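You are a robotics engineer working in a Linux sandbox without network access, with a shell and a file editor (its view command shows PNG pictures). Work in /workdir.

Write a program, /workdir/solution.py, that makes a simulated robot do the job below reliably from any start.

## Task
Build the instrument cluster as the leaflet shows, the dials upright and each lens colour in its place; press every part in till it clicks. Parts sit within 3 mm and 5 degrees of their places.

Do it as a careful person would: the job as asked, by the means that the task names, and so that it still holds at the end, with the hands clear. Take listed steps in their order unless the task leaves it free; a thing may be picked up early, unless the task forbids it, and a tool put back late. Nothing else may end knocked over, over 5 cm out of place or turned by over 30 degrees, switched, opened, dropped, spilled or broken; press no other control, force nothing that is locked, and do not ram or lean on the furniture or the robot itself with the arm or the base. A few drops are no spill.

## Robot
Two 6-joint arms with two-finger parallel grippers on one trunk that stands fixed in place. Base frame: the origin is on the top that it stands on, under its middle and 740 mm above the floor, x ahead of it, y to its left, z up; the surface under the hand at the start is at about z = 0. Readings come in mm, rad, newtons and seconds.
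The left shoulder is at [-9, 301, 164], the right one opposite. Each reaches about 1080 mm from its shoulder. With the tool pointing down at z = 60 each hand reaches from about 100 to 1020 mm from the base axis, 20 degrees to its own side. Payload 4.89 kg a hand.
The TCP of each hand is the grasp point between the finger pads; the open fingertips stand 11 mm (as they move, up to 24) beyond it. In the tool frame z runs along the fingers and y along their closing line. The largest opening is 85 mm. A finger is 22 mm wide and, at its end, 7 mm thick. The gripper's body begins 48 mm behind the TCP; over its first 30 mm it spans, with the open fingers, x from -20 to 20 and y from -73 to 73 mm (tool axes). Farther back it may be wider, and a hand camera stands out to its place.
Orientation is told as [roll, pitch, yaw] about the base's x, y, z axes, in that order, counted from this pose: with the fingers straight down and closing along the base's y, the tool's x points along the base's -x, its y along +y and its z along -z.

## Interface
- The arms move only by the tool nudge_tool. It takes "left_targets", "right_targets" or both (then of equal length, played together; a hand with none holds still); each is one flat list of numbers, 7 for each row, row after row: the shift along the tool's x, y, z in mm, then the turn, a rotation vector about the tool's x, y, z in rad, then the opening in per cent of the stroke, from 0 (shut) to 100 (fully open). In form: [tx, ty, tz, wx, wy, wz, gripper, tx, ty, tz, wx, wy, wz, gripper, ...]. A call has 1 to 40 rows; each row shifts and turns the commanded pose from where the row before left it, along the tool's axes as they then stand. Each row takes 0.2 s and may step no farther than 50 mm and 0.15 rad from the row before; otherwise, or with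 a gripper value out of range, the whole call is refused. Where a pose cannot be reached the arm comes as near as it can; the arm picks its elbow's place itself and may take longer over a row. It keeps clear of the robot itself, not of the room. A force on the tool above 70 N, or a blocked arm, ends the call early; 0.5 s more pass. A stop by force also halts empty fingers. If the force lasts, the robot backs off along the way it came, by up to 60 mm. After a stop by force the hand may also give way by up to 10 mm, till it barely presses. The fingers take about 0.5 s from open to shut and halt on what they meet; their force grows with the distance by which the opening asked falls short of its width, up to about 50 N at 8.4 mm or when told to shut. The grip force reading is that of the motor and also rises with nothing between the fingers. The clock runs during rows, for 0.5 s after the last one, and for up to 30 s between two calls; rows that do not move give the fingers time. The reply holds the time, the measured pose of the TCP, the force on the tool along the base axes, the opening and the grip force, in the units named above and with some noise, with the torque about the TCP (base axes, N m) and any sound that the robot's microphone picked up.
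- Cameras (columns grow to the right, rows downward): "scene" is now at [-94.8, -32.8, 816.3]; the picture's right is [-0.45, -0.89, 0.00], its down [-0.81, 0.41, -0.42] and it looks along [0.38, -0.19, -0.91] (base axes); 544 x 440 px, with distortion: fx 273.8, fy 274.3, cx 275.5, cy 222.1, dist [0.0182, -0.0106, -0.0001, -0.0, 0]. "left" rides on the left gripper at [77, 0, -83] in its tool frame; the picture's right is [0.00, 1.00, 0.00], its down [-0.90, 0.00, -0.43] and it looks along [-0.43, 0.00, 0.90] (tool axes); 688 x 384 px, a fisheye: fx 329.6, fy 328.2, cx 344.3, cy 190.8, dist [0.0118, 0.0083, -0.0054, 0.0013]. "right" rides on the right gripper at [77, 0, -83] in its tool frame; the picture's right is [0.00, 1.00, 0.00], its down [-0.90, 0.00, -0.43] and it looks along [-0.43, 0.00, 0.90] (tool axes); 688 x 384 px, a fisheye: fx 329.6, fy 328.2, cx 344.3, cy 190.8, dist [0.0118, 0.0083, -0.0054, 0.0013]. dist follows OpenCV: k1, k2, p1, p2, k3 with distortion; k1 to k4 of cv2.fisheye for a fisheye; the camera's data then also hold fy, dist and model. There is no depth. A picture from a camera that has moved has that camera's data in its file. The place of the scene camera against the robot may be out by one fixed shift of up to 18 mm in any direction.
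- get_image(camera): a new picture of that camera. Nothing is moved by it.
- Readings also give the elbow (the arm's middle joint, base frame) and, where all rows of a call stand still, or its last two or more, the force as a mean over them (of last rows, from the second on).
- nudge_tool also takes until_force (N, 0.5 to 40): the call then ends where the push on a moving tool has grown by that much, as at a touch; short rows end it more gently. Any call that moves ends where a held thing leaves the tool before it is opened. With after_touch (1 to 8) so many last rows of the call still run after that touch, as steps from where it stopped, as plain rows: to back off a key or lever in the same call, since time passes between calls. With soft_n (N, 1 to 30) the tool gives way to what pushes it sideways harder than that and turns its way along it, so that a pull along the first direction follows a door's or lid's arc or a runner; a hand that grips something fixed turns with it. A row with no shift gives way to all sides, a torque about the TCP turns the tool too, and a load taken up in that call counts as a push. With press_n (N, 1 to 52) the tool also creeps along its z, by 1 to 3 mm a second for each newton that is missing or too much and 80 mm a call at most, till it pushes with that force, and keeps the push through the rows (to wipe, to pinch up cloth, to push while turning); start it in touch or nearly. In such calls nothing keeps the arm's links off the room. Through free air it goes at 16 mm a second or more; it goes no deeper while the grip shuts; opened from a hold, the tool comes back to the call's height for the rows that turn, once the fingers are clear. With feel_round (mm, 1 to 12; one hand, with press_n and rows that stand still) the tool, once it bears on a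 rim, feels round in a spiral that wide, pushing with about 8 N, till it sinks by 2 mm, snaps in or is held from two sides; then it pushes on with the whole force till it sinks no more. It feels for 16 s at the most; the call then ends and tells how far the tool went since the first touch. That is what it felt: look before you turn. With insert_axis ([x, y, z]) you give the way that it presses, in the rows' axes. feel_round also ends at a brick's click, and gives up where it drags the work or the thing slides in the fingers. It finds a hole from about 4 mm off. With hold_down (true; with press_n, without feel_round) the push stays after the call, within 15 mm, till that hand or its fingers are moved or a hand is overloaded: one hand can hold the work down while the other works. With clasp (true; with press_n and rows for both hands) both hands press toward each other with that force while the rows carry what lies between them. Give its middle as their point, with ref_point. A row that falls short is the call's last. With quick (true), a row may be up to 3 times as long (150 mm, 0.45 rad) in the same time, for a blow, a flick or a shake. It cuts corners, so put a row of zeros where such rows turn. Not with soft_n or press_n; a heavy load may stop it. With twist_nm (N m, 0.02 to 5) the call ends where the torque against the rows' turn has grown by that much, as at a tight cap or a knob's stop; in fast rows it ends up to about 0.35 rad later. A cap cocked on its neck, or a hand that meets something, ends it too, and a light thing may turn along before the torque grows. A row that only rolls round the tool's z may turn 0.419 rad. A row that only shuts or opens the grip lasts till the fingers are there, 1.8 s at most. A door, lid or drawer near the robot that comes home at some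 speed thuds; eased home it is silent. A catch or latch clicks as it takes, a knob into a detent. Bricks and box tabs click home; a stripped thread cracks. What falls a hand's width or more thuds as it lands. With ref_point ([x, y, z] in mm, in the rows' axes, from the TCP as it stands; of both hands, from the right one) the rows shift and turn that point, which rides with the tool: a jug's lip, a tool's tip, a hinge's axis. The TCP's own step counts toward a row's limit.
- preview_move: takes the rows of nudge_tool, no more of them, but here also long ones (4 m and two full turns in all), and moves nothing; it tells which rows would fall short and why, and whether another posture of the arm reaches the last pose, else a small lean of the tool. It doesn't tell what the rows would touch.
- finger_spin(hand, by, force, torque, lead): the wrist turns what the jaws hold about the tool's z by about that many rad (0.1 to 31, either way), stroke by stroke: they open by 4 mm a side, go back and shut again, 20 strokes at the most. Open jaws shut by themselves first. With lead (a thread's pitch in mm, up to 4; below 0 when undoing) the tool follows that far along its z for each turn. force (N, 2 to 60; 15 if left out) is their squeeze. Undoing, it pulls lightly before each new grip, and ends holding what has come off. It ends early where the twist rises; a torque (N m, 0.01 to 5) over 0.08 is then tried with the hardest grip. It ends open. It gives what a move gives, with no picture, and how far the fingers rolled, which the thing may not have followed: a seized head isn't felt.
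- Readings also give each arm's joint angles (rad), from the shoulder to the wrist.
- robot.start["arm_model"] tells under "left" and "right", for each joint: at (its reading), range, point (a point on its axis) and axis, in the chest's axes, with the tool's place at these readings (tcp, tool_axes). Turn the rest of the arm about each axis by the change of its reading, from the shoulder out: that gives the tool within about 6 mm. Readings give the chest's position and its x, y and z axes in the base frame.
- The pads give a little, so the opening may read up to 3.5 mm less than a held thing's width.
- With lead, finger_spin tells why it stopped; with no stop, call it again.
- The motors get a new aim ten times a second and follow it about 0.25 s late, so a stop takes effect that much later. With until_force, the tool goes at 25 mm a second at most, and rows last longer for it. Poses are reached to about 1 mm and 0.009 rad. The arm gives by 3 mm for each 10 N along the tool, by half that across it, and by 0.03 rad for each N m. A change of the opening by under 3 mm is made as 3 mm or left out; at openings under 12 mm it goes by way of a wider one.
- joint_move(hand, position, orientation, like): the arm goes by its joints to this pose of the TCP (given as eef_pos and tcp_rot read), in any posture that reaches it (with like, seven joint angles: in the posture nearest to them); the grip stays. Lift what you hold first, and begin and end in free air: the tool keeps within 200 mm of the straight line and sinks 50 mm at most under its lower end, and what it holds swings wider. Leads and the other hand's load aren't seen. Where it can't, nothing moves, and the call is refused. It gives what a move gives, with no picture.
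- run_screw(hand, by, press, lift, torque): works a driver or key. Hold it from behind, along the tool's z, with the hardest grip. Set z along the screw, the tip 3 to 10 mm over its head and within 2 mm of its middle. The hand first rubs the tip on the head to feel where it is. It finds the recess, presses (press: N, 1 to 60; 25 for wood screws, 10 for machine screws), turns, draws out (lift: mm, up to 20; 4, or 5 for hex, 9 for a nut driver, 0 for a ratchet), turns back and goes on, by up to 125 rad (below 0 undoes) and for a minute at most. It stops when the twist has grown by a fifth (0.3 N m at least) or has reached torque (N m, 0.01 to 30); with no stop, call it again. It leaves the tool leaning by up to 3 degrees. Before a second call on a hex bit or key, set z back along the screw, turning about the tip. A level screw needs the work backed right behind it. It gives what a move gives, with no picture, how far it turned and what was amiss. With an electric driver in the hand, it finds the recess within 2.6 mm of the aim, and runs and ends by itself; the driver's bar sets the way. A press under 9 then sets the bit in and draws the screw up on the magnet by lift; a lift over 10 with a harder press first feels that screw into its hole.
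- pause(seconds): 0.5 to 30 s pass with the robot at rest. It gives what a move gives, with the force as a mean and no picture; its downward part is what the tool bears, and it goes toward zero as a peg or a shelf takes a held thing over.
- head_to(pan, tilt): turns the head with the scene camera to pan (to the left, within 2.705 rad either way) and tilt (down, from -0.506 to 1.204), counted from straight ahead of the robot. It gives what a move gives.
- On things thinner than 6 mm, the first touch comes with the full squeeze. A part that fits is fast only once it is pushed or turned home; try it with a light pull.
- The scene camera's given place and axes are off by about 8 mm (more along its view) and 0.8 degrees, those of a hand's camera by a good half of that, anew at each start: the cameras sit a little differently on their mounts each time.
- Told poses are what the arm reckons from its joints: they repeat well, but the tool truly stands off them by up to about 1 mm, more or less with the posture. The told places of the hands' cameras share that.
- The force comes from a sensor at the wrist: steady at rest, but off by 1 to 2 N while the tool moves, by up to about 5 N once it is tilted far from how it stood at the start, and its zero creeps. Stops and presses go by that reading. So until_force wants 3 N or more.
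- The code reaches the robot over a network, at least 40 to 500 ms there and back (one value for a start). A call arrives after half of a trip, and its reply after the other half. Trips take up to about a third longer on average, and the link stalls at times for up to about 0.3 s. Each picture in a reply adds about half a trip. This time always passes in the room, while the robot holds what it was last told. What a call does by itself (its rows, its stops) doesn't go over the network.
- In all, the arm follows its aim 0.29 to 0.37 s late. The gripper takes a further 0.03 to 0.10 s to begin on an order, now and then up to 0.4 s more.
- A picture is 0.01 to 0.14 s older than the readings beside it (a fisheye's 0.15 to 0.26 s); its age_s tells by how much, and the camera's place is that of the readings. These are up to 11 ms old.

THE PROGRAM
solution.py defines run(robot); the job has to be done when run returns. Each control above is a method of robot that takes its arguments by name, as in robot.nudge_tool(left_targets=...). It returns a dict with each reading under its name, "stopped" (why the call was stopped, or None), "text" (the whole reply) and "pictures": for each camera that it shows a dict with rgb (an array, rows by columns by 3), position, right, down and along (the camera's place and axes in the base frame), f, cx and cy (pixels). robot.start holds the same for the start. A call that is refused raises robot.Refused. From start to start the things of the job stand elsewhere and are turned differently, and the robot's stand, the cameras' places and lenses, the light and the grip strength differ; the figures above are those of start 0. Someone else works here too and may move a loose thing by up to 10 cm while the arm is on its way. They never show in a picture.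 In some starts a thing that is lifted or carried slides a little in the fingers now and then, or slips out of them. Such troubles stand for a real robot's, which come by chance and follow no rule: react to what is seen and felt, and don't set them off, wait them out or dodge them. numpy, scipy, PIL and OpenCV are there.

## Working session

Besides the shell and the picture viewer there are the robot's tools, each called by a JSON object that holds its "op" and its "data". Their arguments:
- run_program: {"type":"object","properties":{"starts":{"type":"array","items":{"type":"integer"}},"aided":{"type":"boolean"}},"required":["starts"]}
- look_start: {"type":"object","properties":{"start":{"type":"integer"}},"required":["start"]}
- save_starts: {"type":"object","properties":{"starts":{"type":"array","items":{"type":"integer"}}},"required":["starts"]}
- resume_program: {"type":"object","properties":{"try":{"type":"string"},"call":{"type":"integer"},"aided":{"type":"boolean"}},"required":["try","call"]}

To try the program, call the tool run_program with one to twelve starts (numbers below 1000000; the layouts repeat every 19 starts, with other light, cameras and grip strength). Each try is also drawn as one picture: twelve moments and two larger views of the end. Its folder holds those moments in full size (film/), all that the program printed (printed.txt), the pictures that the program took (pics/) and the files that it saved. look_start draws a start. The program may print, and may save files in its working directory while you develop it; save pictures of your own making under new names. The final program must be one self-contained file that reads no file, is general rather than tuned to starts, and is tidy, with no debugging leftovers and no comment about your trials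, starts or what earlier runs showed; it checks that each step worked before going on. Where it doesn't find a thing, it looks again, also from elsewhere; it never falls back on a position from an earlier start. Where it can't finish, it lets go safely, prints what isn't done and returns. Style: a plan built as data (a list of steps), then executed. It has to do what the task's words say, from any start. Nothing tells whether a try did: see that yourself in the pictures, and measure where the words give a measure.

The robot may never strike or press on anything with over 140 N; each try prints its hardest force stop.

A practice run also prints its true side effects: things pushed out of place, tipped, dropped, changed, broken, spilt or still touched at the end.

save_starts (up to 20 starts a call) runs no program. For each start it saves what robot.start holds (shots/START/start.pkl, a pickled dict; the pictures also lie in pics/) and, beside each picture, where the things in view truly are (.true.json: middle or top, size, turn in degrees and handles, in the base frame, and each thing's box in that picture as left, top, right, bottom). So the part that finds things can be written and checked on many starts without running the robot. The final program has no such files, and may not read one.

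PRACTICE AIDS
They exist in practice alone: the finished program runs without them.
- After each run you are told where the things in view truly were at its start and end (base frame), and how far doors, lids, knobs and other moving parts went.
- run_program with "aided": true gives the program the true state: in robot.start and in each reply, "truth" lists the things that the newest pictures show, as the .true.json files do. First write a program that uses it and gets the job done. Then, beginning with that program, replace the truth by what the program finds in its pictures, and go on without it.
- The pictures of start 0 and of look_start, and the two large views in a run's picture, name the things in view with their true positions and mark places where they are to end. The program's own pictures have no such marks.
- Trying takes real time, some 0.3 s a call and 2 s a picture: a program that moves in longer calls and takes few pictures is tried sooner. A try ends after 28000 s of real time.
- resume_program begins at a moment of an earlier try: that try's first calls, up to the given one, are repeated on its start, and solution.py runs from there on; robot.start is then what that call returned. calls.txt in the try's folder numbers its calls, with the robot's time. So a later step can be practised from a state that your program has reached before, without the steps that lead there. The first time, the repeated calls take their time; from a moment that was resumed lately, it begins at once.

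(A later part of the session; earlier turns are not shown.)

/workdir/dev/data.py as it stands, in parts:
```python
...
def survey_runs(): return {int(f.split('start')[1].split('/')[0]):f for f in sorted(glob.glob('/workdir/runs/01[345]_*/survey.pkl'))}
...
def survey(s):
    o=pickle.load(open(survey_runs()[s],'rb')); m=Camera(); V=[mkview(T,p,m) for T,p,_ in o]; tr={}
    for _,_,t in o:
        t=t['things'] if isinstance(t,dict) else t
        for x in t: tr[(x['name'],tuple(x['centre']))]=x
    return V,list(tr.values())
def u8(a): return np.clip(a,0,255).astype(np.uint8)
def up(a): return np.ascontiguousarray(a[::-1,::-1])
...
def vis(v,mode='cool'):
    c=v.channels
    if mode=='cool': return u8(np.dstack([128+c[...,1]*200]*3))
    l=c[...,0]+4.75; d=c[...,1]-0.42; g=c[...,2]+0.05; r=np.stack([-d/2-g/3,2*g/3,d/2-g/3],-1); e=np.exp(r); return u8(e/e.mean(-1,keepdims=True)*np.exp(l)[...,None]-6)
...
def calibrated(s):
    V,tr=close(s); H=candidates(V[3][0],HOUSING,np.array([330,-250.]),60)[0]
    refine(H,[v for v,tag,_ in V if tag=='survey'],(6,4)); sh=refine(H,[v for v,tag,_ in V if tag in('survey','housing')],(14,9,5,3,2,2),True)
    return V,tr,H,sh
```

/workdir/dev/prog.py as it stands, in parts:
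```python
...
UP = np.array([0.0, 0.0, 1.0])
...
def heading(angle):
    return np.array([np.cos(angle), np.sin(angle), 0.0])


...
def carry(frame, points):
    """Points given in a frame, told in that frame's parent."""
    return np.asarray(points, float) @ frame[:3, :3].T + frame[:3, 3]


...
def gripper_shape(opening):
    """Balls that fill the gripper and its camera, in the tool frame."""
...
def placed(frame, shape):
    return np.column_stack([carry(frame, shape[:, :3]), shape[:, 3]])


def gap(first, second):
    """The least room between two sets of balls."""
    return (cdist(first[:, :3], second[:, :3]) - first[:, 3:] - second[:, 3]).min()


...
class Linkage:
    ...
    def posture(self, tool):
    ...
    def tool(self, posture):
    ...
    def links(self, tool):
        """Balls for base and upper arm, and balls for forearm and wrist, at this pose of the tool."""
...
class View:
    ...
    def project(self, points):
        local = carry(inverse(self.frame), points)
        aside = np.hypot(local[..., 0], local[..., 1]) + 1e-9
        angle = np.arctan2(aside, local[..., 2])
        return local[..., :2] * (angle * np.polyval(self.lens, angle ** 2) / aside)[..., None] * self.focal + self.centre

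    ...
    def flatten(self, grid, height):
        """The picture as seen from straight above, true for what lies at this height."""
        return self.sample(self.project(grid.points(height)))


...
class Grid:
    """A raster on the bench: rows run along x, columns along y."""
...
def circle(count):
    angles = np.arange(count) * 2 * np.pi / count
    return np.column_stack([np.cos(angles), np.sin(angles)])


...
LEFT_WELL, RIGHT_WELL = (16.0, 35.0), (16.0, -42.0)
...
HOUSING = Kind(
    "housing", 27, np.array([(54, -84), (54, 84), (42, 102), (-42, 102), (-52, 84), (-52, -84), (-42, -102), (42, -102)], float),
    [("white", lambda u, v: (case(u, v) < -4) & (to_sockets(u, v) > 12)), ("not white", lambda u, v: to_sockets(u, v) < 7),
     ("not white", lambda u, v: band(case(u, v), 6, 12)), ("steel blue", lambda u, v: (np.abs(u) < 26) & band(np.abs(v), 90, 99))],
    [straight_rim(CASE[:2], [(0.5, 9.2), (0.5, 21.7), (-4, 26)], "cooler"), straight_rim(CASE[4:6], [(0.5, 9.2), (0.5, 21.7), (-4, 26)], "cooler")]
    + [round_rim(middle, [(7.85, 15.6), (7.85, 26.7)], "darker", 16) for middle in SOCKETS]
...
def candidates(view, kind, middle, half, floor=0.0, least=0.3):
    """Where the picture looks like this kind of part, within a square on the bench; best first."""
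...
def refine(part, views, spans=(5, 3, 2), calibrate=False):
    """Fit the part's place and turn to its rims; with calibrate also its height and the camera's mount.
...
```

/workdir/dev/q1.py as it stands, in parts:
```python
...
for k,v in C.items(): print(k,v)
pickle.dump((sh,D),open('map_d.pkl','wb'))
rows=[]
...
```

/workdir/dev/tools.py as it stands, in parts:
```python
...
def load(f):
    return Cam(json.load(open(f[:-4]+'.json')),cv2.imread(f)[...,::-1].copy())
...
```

```bash
cd /workdir/dev; cat > q2.py <<'E'
from data import *
sh,D=pickle.load(open('map_d.pkl','rb')); LK.shoulder=sh
def seg(a,b): return np.linspace(a,b,int(np.linalg.norm(np.subtract(a,b))/4)+2)
def caps(tool):
    s=LK
    pan,_,_,pitch,_,_=s.posture(tool); ahead,aside=heading(pan),heading(pan+np.pi/2)
    wrist=tool[:3,3]-242*tool[:3,2]; middle=wrist-100*(ahead*np.cos(pitch)+UP*np.sin(pitch))
    out,rise=(middle-s.shoulder)@ahead,middle[2]-s.shoulder[2]; span=max(np.hypot(out,rise),50.)
    bend=np.arccos(min(1,(425**2+span**2-392**2)/(2*425*span))); lift=np.arctan2(rise,out)+bend
    elbow=s.shoulder+425*(ahead*np.cos(lift)+UP*np.sin(lift)); foot,first=s.shoulder*[1,1,0],middle-134*aside
    I=dict(base=seg(foot,s.shoulder),sh=seg(s.shoulder,s.shoulder+158*aside),up=seg(s.shoulder+138*aside,elbow+138*aside),post=seg([0,0,0],[0,0,800]))
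    c=lambda a,b:carry(tool,seg(a,b))
    O=dict(w1=seg(first,middle),w2=seg(middle,wrist),w3=c([0,0,-242],[0,0,-140]),body=c([0,0,-130],[0,0,-70]),fing=c([0,0,-60],[0,0,10]),cam=c([60,0,-95],[82,0,-95]),fore=seg(first,elbow))
    return {(a,b):cdist(I[a],O[b]).min() for a in I for b in O},span,lift
OK=[];BAD=[]
for post,lean,yaw,z,op,P,k,why in D:
    if 'body' not in why and k<len(P): continue
    for j in range(max(0,k-3),k): OK.append(caps(P[j]))
    if k<len(P): BAD.append((caps(P[k]),post,lean,z,op,LK.posture(P[k]),P[k]))
keys=list(OK[0][0]); A=np.array([[o[0][k] for k in keys] for o in OK]); B=np.array([[b[0][0][k] for k in keys] for b in BAD])
th=A.min(0)
for i,k in enumerate(keys): print(k,np.sort(A[:,i])[[0,5,20,50]].round(),(B[:,i]<th[i]+1).sum())
print('span',np.sort([o[1] for o in OK])[[0,5,20,50]].round(),'lift',np.sort([o[2] for o in OK])[[-1,-5,-20]])
ex=(B<th+1).any(1); print(ex.mean(),len(B))
pickle.dump((keys,A,B,BAD,OK),open('map_c.pkl','wb'))
for b,r in list(zip(BAD,B)):
    pass
n=0
for b,r,e in zip(BAD,B,ex):
    if not e and n<30: n+=1; i=np.argsort(r-th)[:2]; print(b[1:5],b[5].round(2)[1:],round(b[0][1]),[(keys[j],round(r[j]-th[j])) for j in i])
E
python3 q2.py | sed 's/np.float64//g; s/np.int64//g'
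```

```text
('base', 'w1') [145. 146. 150. 152.] 68
('base', 'w2') [197. 199. 201. 203.] 70
('base', 'w3') [173. 187. 195. 202.] 1
('base', 'body') [142. 149. 157. 165.] 9
('base', 'fing') [ 93. 103. 113. 122.] 6
('base', 'cam') [ 96. 108. 119. 131.] 3
('base', 'fore') [145. 146. 150. 152.] 68
('sh', 'w1') [145. 146. 150. 152.] 68
('sh', 'w2') [145. 146. 150. 152.] 68
('sh', 'w3') [146. 152. 158. 166.] 24
('sh', 'body') [124. 135. 138. 144.] 12
('sh', 'fing') [ 87.  99. 107. 113.] 7
('sh', 'cam') [ 83.  87.  95. 102.] 20
('sh', 'fore') [145. 146. 150. 152.] 68
('up', 'w1') [134. 135. 138. 140.] 68
('up', 'w2') [134. 135. 138. 140.] 68
('up', 'w3') [150. 156. 160. 167.] 27
('up', 'body') [129. 137. 144. 149.] 15
('up', 'fing') [100. 107. 117. 124.] 14
('up', 'cam') [ 92.  98. 103. 109.] 28
('up', 'fore') [138. 138. 138. 138.] 517
('post', 'w1') [ 9. 37. 55. 81.] 0
('post', 'w2') [ 2. 19. 37. 50.] 1
('post', 'w3') [16. 24. 47. 60.] 1
('post', 'body') [17. 30. 47. 60.] 2
('post', 'fing') [23. 25. 36. 47.] 2
('post', 'cam') [12. 17. 35. 48.] 2
('post', 'fore') [ 53.  63. 108. 156.] 3
span [145. 146. 150. 152.] lift [2.8450948  2.80869674 2.70604857]
1.0 517
```

```bash
cd /workdir/dev; cat > q3.py <<'E'
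from data import *
keys,A,B,BAD,OK=pickle.load(open('map_c.pkl','rb'))
th=A.min(0); use=[i for i,k in enumerate(keys) if k!=('up','fore') and k[0]!='post']
TH={('base','w1'):150,('base','w2'):201,('sh','w3'):152,('sh','body'):135,('up','body'):137,('up','w3'):156,('up','cam'):98,('sh','cam'):88,('up','fing'):107,('sh','fing'):100,('base','fing'):103,('base','body'):149,('base','cam'):108}
t=np.array([TH.get(k,0) for k in keys])
ex=(B<t).any(1); print('explained',ex.mean(),'ok wrongly',(A<t).any(1).mean())
m=(B-t)[:,t>0].min(1); nb=np.array([not b[1] for b in BAD]); print(np.percentile(m[nb],[50,75,90,95,98,100]).round())
n=0
for b,r,e in zip(BAD,B,m):
    if e>6 and not b[1]: n+=1; i=np.argsort(np.where(t>0,r-t,999))[:2]; print(b[2:5],b[5].round(2)[1:],round(b[0][1]),round(b[0][2],2),[(keys[j],round(r[j]-t[j])) for j in i]) if n<25 else 0
print(n,'post')
n=0
for b,r,e in zip(BAD,B,m):
    if e>6 and b[1] and n<30: n+=1; T=b[6]; print(T[:3,3].round(),b[2],[(k[1],round(x)) for k,x in zip(keys,r) if k[0]=='post' and x<90])
E
python3 q3.py | sed 's/np.float64//g; s/np.int64//g'
```

```text
explained 0.6112185686653772 ok wrongly 0.045656309448319596
[-3.  1. 13. 20. 41. 86.]
((-0.6), (50), 45.0) [218.61  50.    -0.52  -0.32   2.64] 189 1.97 [(('base', 'body'), 10), (('base', 'fing'), 11)]
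((0.96), (75), 45.0) [293.87  75.    -0.88  -0.46  -0.35] 262 1.63 [(('base', 'fing'), 19), (('base', 'body'), 36)]
((0.15), (160), 45.0) [ 1.4108e+02  1.6000e+02 -1.0000e-02  1.5000e-01  1.5300e+00] 239 2.54 [(('up', 'body'), 19), (('sh', 'body'), 19)]
((0.8), (30), 45.0) [230.99  30.    -0.5   -0.66  -0.84] 165 1.7 [(('base', 'w2'), 12), (('base', 'w1'), 15)]
((0.0), (230), 25.0) [148.47 230.     0.     0.    -2.38] 312 2.5 [(('up', 'fing'), 52), (('sh', 'fing'), 59)]
((0.15), (160), 25.0) [ 1.449e+02  1.600e+02 -3.000e-02 -1.500e-01 -1.390e+00] 242 2.53 [(('sh', 'body'), 20), (('up', 'body'), 21)]
((0.15), (160), 25.0) [ 1.4112e+02  1.6000e+02 -8.0000e-02 -1.3000e-01 -1.0200e+00] 246 2.54 [(('sh', 'body'), 8), (('up', 'body'), 9)]
((0.96), (20), 25.0) [241.81  20.    -0.73  -0.69  -0.62] 178 1.52 [(('base', 'body'), 7), (('base', 'fing'), 13)]
((-0.3), (160), 25.0) [ 1.3049e+02  1.6000e+02  3.0000e-01 -2.0000e-02  6.0000e-02] 201 2.56 [(('up', 'cam'), 16), (('sh', 'cam'), 26)]
((0.0), (110), 25.0) [148.47 110.     0.     0.     1.26] 194 2.49 [(('up', 'body'), 12), (('sh', 'body'), 14)]
((0.15), (230), 45.0) [ 1.3702e+02  2.3000e+02 -1.2000e-01  9.0000e-02  6.5000e-01] 319 2.53 [(('up', 'fing'), 15), (('sh', 'fing'), 21)]
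((-0.3), (110), 45.0) [ 1.568e+02  1.100e+02 -1.000e-01 -2.800e-01  1.900e+00] 195 2.44 [(('sh', 'body'), 7), (('up', 'body'), 14)]
((0.3), (160), 45.0) [133.08 160.     0.24   0.18   2.49] 207 2.56 [(('base', 'w2'), 45), (('up', 'w3'), 48)]
((0.3), (160), 45.0) [159.52 160.    -0.18  -0.24  -0.92] 252 2.46 [(('sh', 'body'), 9), (('up', 'body'), 14)]
((0.0), (160), 45.0) [134.7  160.     0.     0.     1.81] 240 2.57 [(('up', 'body'), 13), (('sh', 'body'), 15)]
((-0.6), (30), 45.0) [208.61  30.    -0.44  -0.42   2.42] 160 1.92 [(('base', 'body'), 7), (('base', 'w2'), 8)]
((0.6), (230), 25.0) [ 1.2825e+02  2.3000e+02 -1.9000e-01  5.7000e-01  1.2300e+00] 286 2.57 [(('sh', 'body'), 39), (('up', 'body'), 46)]
((0.96), (50), 25.0) [286.66  50.    -0.89  -0.42  -0.32] 246 1.57 [(('base', 'fing'), 9), (('base', 'body'), 27)]
((0.96), (50), 25.0) [ 2.861e+02  5.000e+01 -9.300e-01 -2.800e-01 -2.000e-01] 250 1.57 [(('base', 'fing'), 9), (('base', 'body'), 27)]
((0.15), (230), 25.0) [ 1.433e+02  2.300e+02 -2.000e-02  1.500e-01  1.470e+00] 310 2.52 [(('up', 'fing'), 47), (('sh', 'fing'), 51)]
((0.8), (75), 25.0) [261.02  75.    -0.73  -0.35  -0.37] 237 1.81 [(('base', 'fing'), 10), (('base', 'body'), 21)]
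((0.96), (230), 70.0) [203.29 230.    -0.87   0.48   0.38] 313 2.19 [(('sh', 'body'), 13), (('sh', 'fing'), 16)]
((-0.3), (75), 70.0) [172.05  75.    -0.19  -0.24   2.25] 177 2.31 [(('up', 'w3'), 7), (('sh', 'body'), 8)]
((-0.3), (160), 70.0) [ 1.526e+02  1.600e+02 -1.300e-01 -2.700e-01  2.040e+00] 246 2.49 [(('sh', 'body'), 10), (('up', 'body'), 16)]
74 post
[ 51. -31. 160.] 0.8 [('w1', 80), ('w2', 80), ('w3', 85), ('body', 54), ('fing', 51), ('cam', 51)]
[ 26. -42. 230.] -0.45 [('w3', 58), ('body', 45), ('fing', 44), ('cam', 84)]
[ 46. -38.  50.] -0.45 [('fing', 56)]
[ 50.   6. 110.] 0.45 [('w1', 74), ('w2', 74), ('body', 73), ('fing', 47), ('cam', 40)]
[ 38. -46.  50.] 0.0 [('w2', 60), ('w3', 60), ('body', 60), ('fing', 60)]
[ 27. -13. 160.] 0.15 [('w1', 85), ('w2', 46), ('w3', 41), ('body', 35), ('fing', 30), ('cam', 46)]
[ 18. -36. 230.] 0.45 [('w3', 61), ('body', 42), ('fing', 38), ('cam', 46)]
[ 38. -11. 110.] 0.0 [('w2', 40), ('w3', 40), ('body', 40), ('fing', 40)]
[44. 41. 50.] 0.0 [('w1', 59), ('w2', 32), ('w3', 60), ('body', 60), ('fing', 60)]
[ 28.  10. 160.] -0.45 [('w3', 83), ('body', 55), ('fing', 27)]
[ 44. -41. 110.] 0.0 [('w2', 60), ('w3', 60), ('body', 60), ('fing', 60), ('cam', 64)]
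[ 43. -79.  50.] 0.3 [('w2', 19), ('w3', 19), ('body', 52), ('fing', 72)]
[39. -6. 75.] -0.6 [('body', 80), ('fing', 34)]
[108. -20.  20.] -0.6 [('w1', 50), ('w2', 50)]
[ 62. -33.  30.] 0.15 [('w3', 87), ('body', 78), ('fing', 69), ('cam', 48)]
[ 68. -18.  50.] -0.15 [('w3', 88), ('body', 79), ('fing', 69)]
[ 27.  14. 160.] 0.0 [('w1', 83), ('w2', 23), ('w3', 30), ('body', 30), ('fing', 30), ('cam', 46)]
[ 38. -12.  75.] -0.15 [('w2', 75), ('w3', 60), ('body', 50), ('fing', 39)]
[70. 39. 75.] 0.3 [('w1', 12), ('w2', 2), ('w3', 76), ('body', 75), ('fing', 76)]
[46. 19. 75.] 0.96 [('fing', 46), ('cam', 73)]
[ 15. -26. 160.] 0.0 [('w2', 30), ('w3', 30), ('body', 30), ('fing', 30), ('cam', 56)]
[ 177. -147.  160.] 0.96 [('w2', 32), ('w3', 32)]
[ 19. -23. 160.] 0.0 [('w2', 30), ('w3', 30), ('body', 30), ('fing', 30), ('cam', 86)]
[77. 23. 50.] 0.6 [('fing', 76), ('cam', 70)]
[ 87. -49.  30.] 0.0 [('cam', 20)]
[ 55.  43. 110.] 0.0 [('w1', 60), ('w2', 41), ('w3', 70), ('body', 70), ('fing', 70)]
[ 70. -39.  50.] 0.15 [('w2', 57), ('w3', 58), ('body', 67), ('fing', 74)]
[ 53. -46.  30.] -0.6 [('fing', 65)]
[113. -64.  20.] 0.8 []
[62. 33. 20.] 0.15 [('w1', 83), ('w2', 78), ('w3', 90), ('body', 80), ('fing', 69), ('cam', 28)]
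```

```bash
cd /workdir/dev; cat > q4.py <<'E'
from data import *
o=pickle.load(open(survey_runs()[31],'rb')); V,_=survey(31)
ims=[]
for i in (3,4,5):
    im=np.ascontiguousarray(o[i][1]['rgb']).copy(); im=cv2.resize(im,None,fx=1.3,fy=1.3)
    for z in range(0,320,50):
        q=V[i].project(np.array([0,0,z*1.]))*1.3; cv2.circle(im,tuple(int(x) for x in q),3,(255,0,0),-1)
    ims.append(up(im))
s=pickle.load(open('/workdir/shots/0/start.pkl','rb'))
ims.append(up(cv2.resize(np.array(s['pictures']['left']['rgb']),None,fx=1.3,fy=1.3)))
cv2.imwrite('/workdir/pics/a.png',np.vstack([np.hstack(ims[:2]),np.hstack(ims[2:])])[...,::-1])
E
python3 q4.py
```

```text
(no output)
```

View /workdir/pics/a.png

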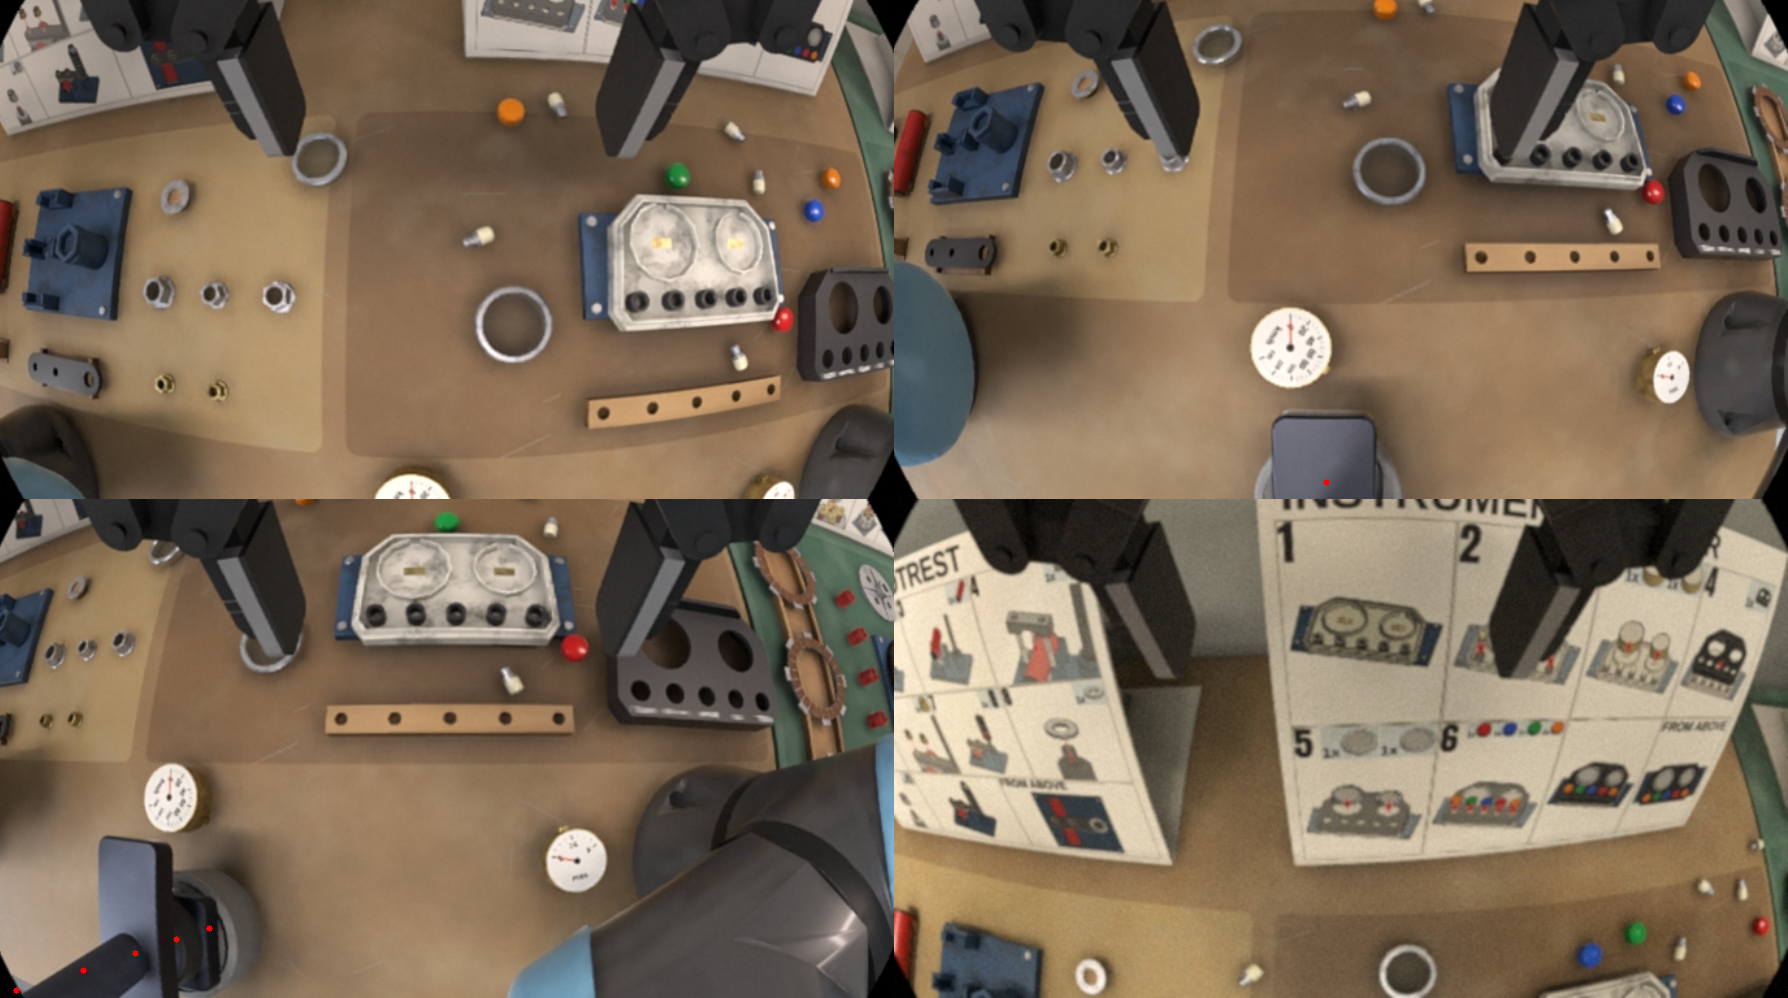

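View /workdir/runs/017_start20/film.png

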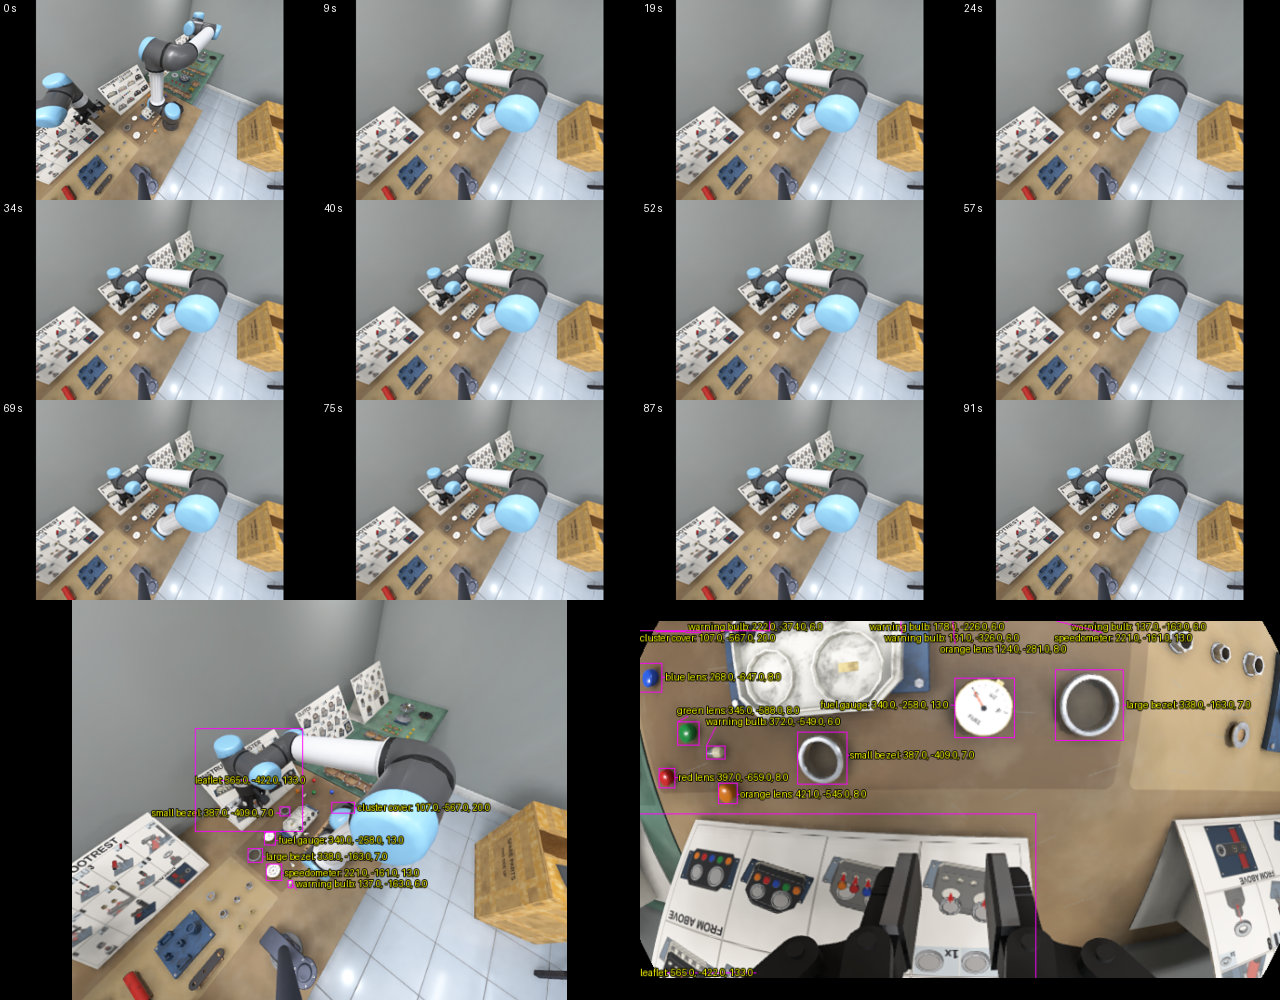

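```bash
cd /workdir/dev; cat > q5.py <<'E'
from data import *
V,_=survey(31)
def px(x,y): return np.array([894-1-x,499-1-y])/1.3
for a,b in [((1272-894,415),(99,839-499)),((1376-894,415),(164,843-499))]:
    r=least_squares(lambda p:np.r_[V[4].project(p)-px(*a),V[5].project(p)-px(*b)],[50,0,100.]); print(r.x.round(),r.fun.round(1))
def ray(v,q,z):
    return least_squares(lambda p:v.project(np.r_[p,z])-q,[0,0.]).x.round()
print('foot',[ray(V[5],px(x,y-499),0) for x,y in [(262,930),(245,890),(245,980),(215,872)]])
print('plate',[ray(V[5],px(x,y-499),100) for x,y in [(164,990),(108,945)]])
for z in (120,150,180): print('pole',z,[ray(V[5],px(x,y-499),z) for x,y in [(105,945),(130,985),(20,985)]])
sh,D=pickle.load(open('map_d.pkl','rb')); LK.shoulder=sh
F=[];Bd=[]
for post,lean,yaw,z,op,P,k,why in D:
    for j in range(max(0,k-4),k):
        i,o=LK.links(P[j]); F.append(np.vstack([o,i[-20:],placed(P[j],gripper_shape(op))]))
F=np.vstack(F); F=F[np.hypot(F[:,0],F[:,1])<260]; print(len(F))
g=Grid((-200,-200),(150,150),4.); ims=[]
for z in (10,40,70,100,130,170,220,280,340,400,460,520):
    S=F[np.abs(F[:,2]-z)<F[:,3]]; im=np.zeros((176,176),np.uint8)
    for x,y,zz,r in S: cv2.circle(im,(int((y+200)/2),int((x+200)/2)),int(np.sqrt(r*r-(zz-z)**2)/2),200,-1)
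    im=cv2.cvtColor(im,cv2.COLOR_GRAY2BGR); cv2.circle(im,(100,100),2,(0,0,255),-1); cv2.circle(im,(100,100),25,(0,0,255),1); im=up(im); cv2.putText(im,str(z),(3,170),0,0.5,(0,255,0)); cv2.rectangle(im,(0,0),(175,175),(255,0,0)); ims.append(im)
cv2.imwrite('/workdir/pics/a.png',np.vstack([np.hstack(ims[:6]),np.hstack(ims[6:])]))
E
python3 q5.py
```

```text
[ 75.  24. 108.] [ 0.2 -1.  -0.4  1.2]
[ 75. -30. 104.] [-0.1  0.6  0.2 -0.7]
foot [array([  4., -52.]), array([ 37., -37.]), array([-43., -33.]), array([49., -8.])]
plate [array([-21., -23.]), array([ 0., 26.])]
pole 120 [array([8., 9.]), array([-15., -11.]), array([-49., 117.])]
pole 150 [array([ 19., -21.]), array([  0., -38.]), array([-29.,  71.])]
pole 180 [array([ 31., -52.]), array([ 15., -65.]), array([-9., 26.])]
112011
```

View /workdir/pics/a.png

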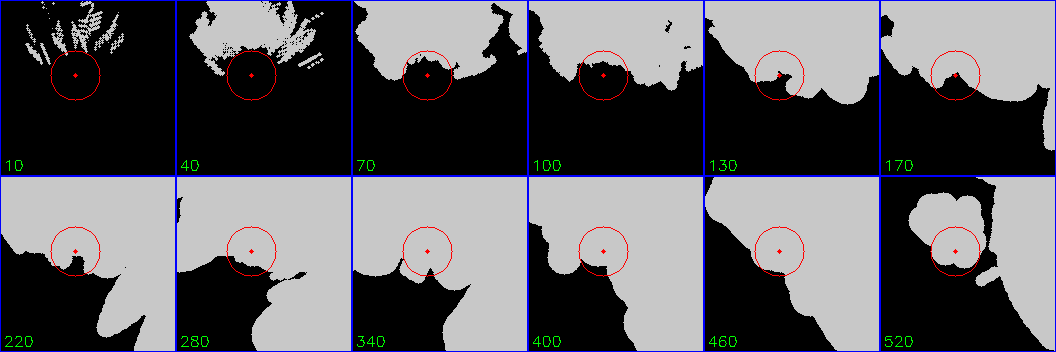

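```bash
cd /workdir/dev
cat > q6.py <<'E'
from data import *
V,tr,H,sh=calibrated(34)
Vs=[v for v,tag,_ in V if tag=='housing']
ims=[]
for v in (Vs[2],Vs[5]):
    P=v.project(carry(H.frame,[[-20,25,20]]))[0]; h=75; size=880
    g=np.stack(np.meshgrid(np.linspace(-h*1.3,h*1.3,size),np.linspace(-h*1.3,h*1.3,size)),-1)+P
    im=cv2.remap(vis(v,'rgb'),g.astype('f4'),None,cv2.INTER_CUBIC); f=lambda q:tuple(int(x) for x in ((q-P+h*1.3)/(2.6*h)*(size-1)).round())
    for z,col in ((15.5,(0,0,255)),(21.5,(0,255,0)),(26,(255,0,0))):
        for q in v.project(carry(H.frame,np.c_[circle(24)*30+LEFT_WELL,np.full(24,z)])): cv2.circle(im,f(q),2,col,-1)
    for u,z,col in ((-52,21.5,(0,255,0)),(-49,26,(255,0,0)),(-46,26,(255,0,255)),(-46,15.5,(0,0,255))):
        for q in v.project(carry(H.frame,[[u,y,z] for y in range(-40,76,12)])): cv2.circle(im,f(q),2,col,-1)
    ims.append(up(im))
cv2.imwrite('/workdir/pics/a.png',np.hstack(ims)[...,::-1])
E
python3 q6.py
```

```text
(no output)
```

View /workdir/pics/a.png

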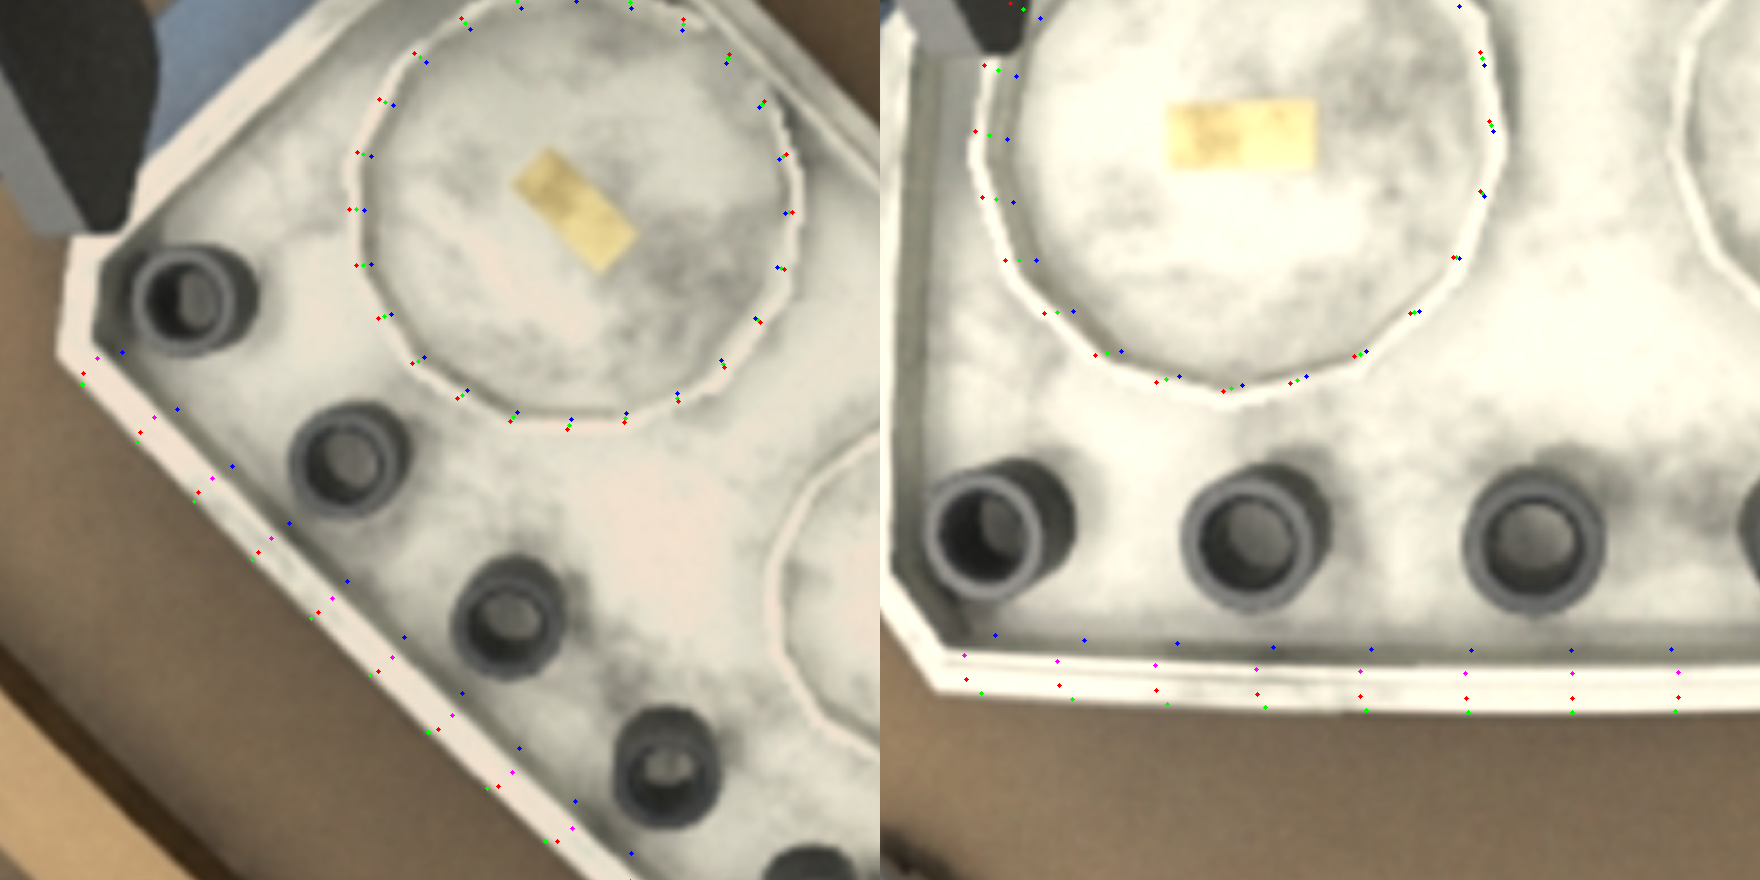

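```bash
cd /workdir; cat dev/base1.py; cat runs/012_start20/printed.txt | cut -c1-420 | head -60
```

```text
import numpy as np, cv2, json, os, pickle
from scipy.spatial.transform import Rotation as Rot
DOWN=np.diag([-1.,1,-1])
def rz(a): return Rot.from_euler('z',a).as_matrix()
def ry(a): return Rot.from_euler('y',a).as_matrix()
def ori(yaw,lean=0): return rz(yaw)@ry(lean)@DOWN
def tip(w): return float(np.interp(w,[0,12,25,42,59,72,85],[24.1,24.1,23.9,22.3,19.3,15.7,11]))
class Arm:
    def __init__(s,robot,name):
        s.r=robot; s.n=name; s.g=100; s.read(robot.start); s.ap,s.aR=s.p.copy(),s.R.copy(); s.truth={}
    def read(s,r):
        s.last=r; s.p=np.array(r[s.n+'_eef_pos']); s.R=Rot.from_euler('xyz',r[s.n+'_tcp_rot']).as_matrix()@DOWN
        s.F=np.array(r[s.n+'_wrist_force']); s.w=r[s.n+'_grip_width']
    def rows(s,p,R,step,astep):
        rv=Rot.from_matrix(s.aR.T@R).as_rotvec()
        n=int(max(1,np.ceil(np.linalg.norm(p-s.ap)/step),np.ceil(np.linalg.norm(rv)/astep)))
        return [list((s.aR@Rot.from_rotvec(rv*i/n).as_matrix()).T@(p-s.ap)/n)+list(rv/n)+[s.g] for i in range(n)]
    def go(s,p=None,R=None,mm=None,step=45,astep=0.14,still=0,tag='',**kw):
        p=s.ap if p is None else np.array(p,float); R=s.aR if R is None else R
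        if mm is not None: s.g=min(100,mm/0.85)
        rows=s.rows(p,R,step,astep)+[[0]*6+[s.g]]*still
        r=s.r.nudge_tool(**{s.n+'_targets':[float(x) for q in rows for x in q]},**kw); s.read(r)
        s.ap,s.aR=p,R
        if r['stopped'] or 'press_n' in kw or np.linalg.norm(s.p-p)>2.5+0.3*np.linalg.norm(s.F):
            z=s.R[:,2]; s.ap=s.p-0.15*s.F-0.15*z*(z@s.F)
        extra=[l for l in r['text'].split('\n') if not l.startswith(('left','right','chest','head','clock','hardest','stops so')) or 'hand' in l]
        if tag or extra: print(tag,"got",s.p,r[s.n+"_tcp_rot"],"F",s.F,"w",s.w,[e[:60] if "changed by as" in e else e[:250] for e in extra])
        return r
    def by(s,d,**k): return s.go(s.ap+np.array(d,float),**k)
    def fine(s,p,R=None,tol=0.4,n=6):
        p=np.array(p,float); s.go(p,R,still=1)
        for i in range(n):
            e=p-s.p
            if np.linalg.norm(e[:2])<tol: break
            s.go(s.ap+e*0.7,still=1)
        print('fine',i,(p-s.p).round(2))
    def pic(s,cam=None):
        r=s.r.get_image(camera=cam or s.n); s.truth=r.get('truth'); return r['pictures'][cam or s.n]
    def show(s,name):
        t=s.truth['things'] if isinstance(s.truth,dict) else s.truth
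        print('   truth',[(x['centre'],x['yaw'],x['tilt']) for x in t if name in x['name']])
    def look(s,target,dist,yaw,lean):
        R=ori(yaw,lean); cam=np.array(target)-R@np.array([-0.43,0,0.903])*dist
        s.go(cam-R@np.array([77,0,-83.]),R,still=2); return s.pic()
Traceback (most recent call last):
  File "solution.py", line 199, in run
    r=robot.get_image(camera='right'); A.read(r); out.append((A.pose,r['pictures']['right'],r.get('truth')))
                                       ~~~~~~^^^
  File "solution.py", line 139, in read
    axes = Rotation.from_euler("xyz", reply[self.side + "_tcp_rot"]).as_matrix() @ FINGERS_DOWN
                                      ~~~~~^^^^^^^^^^^^^^^^^^^^^^^^
KeyError: 'right_tcp_rot'
```

```bash
cd /workdir; cat runs/011_start12/printed.txt | cut -c1-330 | head -70; ls runs/011_start12
```

```text
--- 0 (-1.5, 0) {'press_n': 9, 'soft_n': 1}
fine 2 [0.5 0.3 0.4]
 got [ 254.9 -205.4   78.2] [0.002, -0.002, 1.569] F [0.2 0.3 1.7] w 22.1 ['stopped in row 5 (right hand): the force on the tool changed']
off [-2.  -0.4  4.1]
off [-2.  -0.5  4.1] [-0.7  1.9  9.7] dt 3.0
--- 0 (0, 2) {'press_n': 9, 'soft_n': 1}
fine 2 [0.5 0.3 0.2]
 got [ 256.6 -202.8   78.1] [0.002, -0.002, 1.569] F [1.2 0.1 1.6] w 22.1 ['stopped in row 5 (right hand): the force on the tool changed']
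off [-0.3  2.2  4. ]
off [-0.1  2.1  4. ] [ 2.  -2.5  9.5] dt 3.1
--- 0 (-1.5, 0) {'press_n': 9, 'feel_round': 4}
fine 2 [-0.7 -0.1 -0.5]
 got [ 255.5 -205.7   78.1] [0.012, -0.003, 1.569] F [0.6 0.5 1.7] w 22.1 ['stopped in row 5 (right hand): the force on the tool changed']
off [-1.4 -0.7  4. ]
 got [ 257.4 -205.7   74.3] [0.005, -0.014, 1.569] F [-0.4  1.8  2.1] w 22.1 ['the right tool went since the first touch: [2.0, 0.1, -3.6]', 'stopped in row 11 (right hand): it sank and bears again, or is held from two sides; the commanded pose is now the measured one']
off [ 0.5 -0.7  0.2] [-0.4  1.8  2.1] dt 8.1
--- 0 (2, 2) {'press_n': 9, 'feel_round': 4}
fine 0 [-0.2 -0.1 -0.3]
 got [ 259.1 -203.    78.1] [0.005, -0.014, 1.569] F [0.9 0.3 0.5] w 22.1 ['stopped in row 5 (right hand): the force on the tool changed']
off [2.2 2.  4. ]
 got [ 257.  -206.1   74.6] [0.005, -0.021, 1.569] F [0.2 1.1 2.1] w 22.1 ['the right tool went since the first touch: [-1.7, -2.8, -3.7]', 'stopped in row 11 (right hand): it sank and bears again, or is held from two sides; the commanded pose is now the measured one']
off [ 0.1 -1.1  0.5] [0.2 1.1 2.1] dt 10.0
--- 0 (0, 0) {'press_n': 9}
fine 1 [ 0.3 -0.2  0.4]
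 got [ 257.3 -205.3   76.4] [0.004, -0.021, 1.569] F [0.7 0.4 0.3] w 22.1 ['stopped in row 5 (right hand): the force on the tool changed']
off [ 0.4 -0.3  2.3]
off [ 0.2 -0.3  0.1] [ 0.1 -2.8  9.2] dt 3.0
--- 0 (0.7, 0) {'press_n': 9}
fine 2 [0.4 0.3 0.2]
 got [ 257.4 -205.1   74.3] [0.005, -0.022, 1.569] F [-0.1  0.5  2. ] w 22.1 ['stopped in row 5 (right hand): the force on the tool changed']
off [ 0.5 -0.1  0.2]
off [ 0.7 -0.1  0. ] [-2.1  0.1  8. ] dt 3.1
--- 0 (0, -0.8) {'press_n': 9}
fine 2 [-0.2  0.4 -0.3]
 got [ 256.9 -205.7   74.4] [0.005, -0.023, 1.569] F [ 0.5 -0.5  2.2] w 22.1 ['stopped in row 5 (right hand): the force on the tool changed']
off [ 0.  -0.7  0.3]
off [ 0.5 -0.3  0.1] [-0.9 -0.7  8.7] dt 3.0
--- 0 (0, 0.8) {'press_n': 9}
fine 2 [ 0.3 -0.2  0. ]
 got [ 256.4 -204.2   78. ] [0.005, -0.023, 1.569] F [0.  0.2 1.2] w 22.1 ['stopped in row 5 (right hand): the force on the tool changed']
off [-0.5  0.8  3.9]
off [-0.4  0.8  3.9] [-1.3 -0.7  7.2] dt 3.0
--- 0 (-1.3, 1.3) {'press_n': 35, 'feel_round': 4}
fine 2 [-0.5  0.  -0.2]
 got [ 255.  -204.2   77.9] [0.005, -0.022, 1.569] F [0.6 0.3 2.2] w 22.1 ['stopped in row 5 (right hand): the force on the tool changed']
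off [-1.9  0.8  3.8]
 got [ 257.2 -205.6   72.9] [0.007, -0.017, 1.569] F [-0.8  1.3  2.3] w 22.1 ['the right tool went since the first touch: [2.3, -1.5, -5.1]', 'heard: snap', 'stopped in row 11 (right hand): it sank and bears again, or is held from two sides; the commanded pose is now the measured one']
off [ 0.3 -0.6 -1.2] [-0.8  1.3  2.3] dt 7.1
   truth [([257.0, -205.0, 51.0], -97.0, 0)]
open got [ 257.2 -205.3   73.9] [0.005, -0.017, 1.569] F [0.1 0.3 0.1] w 30.1 []
   truth [([257.0, -205.0, 51.0], -97.0, 0)]
calls.txt
film
film.png
pics
printed.txt
solution.py
```

```bash
cd /workdir/dev; cat > q7.py <<'E'
from data import *
ims=[]
for s in range(19,38):
    V,tr=survey(s)
    H=sorted([p for v in (V[6],V[7]) for p in candidates(v,HOUSING,np.array([320,-280.]),160,least=0.2)],key=lambda p:-p.score)[0]; refine(H,V,(8,5,3))
    v=V[6]; c=H.place+[-114,0,0]; g=Grid(c[:2]-[35,125],c[:2]+[35,125],0.8); ch,cl=v.flatten(g,15.)
    class X: channels=ch
    ims.append(np.hstack([up(vis(X,'rgb'))[:87,:312],up(u8(np.dstack([128+ch[...,1]*400]*3)))[:87,:312]]))
    print(s,np.median(ch[36:52,70:240].reshape(-1,3),0).round(2),np.median(ch[np.r_[10:24,64:78],70:240].reshape(-1,3),0).round(2))
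ims+= [ims[0]*0]*2
cv2.imwrite('/workdir/pics/a.png',np.vstack([np.hstack(ims[i:i+3]) for i in range(0,21,3)])[...,::-1])
E
python3 q7.py
```

```text
19 [ 0.44 -0.04  0.  ] [-0.09  0.03 -0.01]
20 [ 0.22 -0.1   0.01] [-0.24 -0.01 -0.01]
21 [ 0.26 -0.05  0.  ] [-0.17  0.02 -0.01]
22 [ 0.29 -0.04  0.01] [-0.17  0.04 -0.01]
23 [ 0.31 -0.04 -0.  ] [-0.13  0.02 -0.02]
24 [ 0.24 -0.09  0.01] [-0.23  0.04 -0.02]
25 [ 0.22 -0.06  0.01] [-0.25  0.04 -0.02]
26 [ 0.31 -0.06  0.01] [-0.16  0.02 -0.02]
27 [ 0.38 -0.04  0.01] [-0.09  0.04 -0.01]
28 [ 0.36 -0.06  0.02] [-0.11  0.04 -0.01]
29 [ 0.33 -0.04  0.01] [-0.11  0.01 -0.01]
30 [0.26 0.01 0.03] [-0.15  0.01 -0.02]
31 [ 0.47 -0.04  0.01] [-0.02  0.04 -0.01]
32 [ 0.27 -0.04 -0.  ] [-0.18  0.03 -0.02]
33 [ 0.44 -0.03  0.  ] [-0.07  0.04 -0.01]
34 [ 0.29 -0.04 -0.  ] [-0.16  0.03 -0.02]
35 [ 0.31 -0.04  0.  ] [-0.14  0.03 -0.02]
36 [ 0.34 -0.04 -0.  ] [-0.12  0.02 -0.01]
37 [ 0.31 -0.05  0.  ] [-0.15  0.02 -0.02]
```

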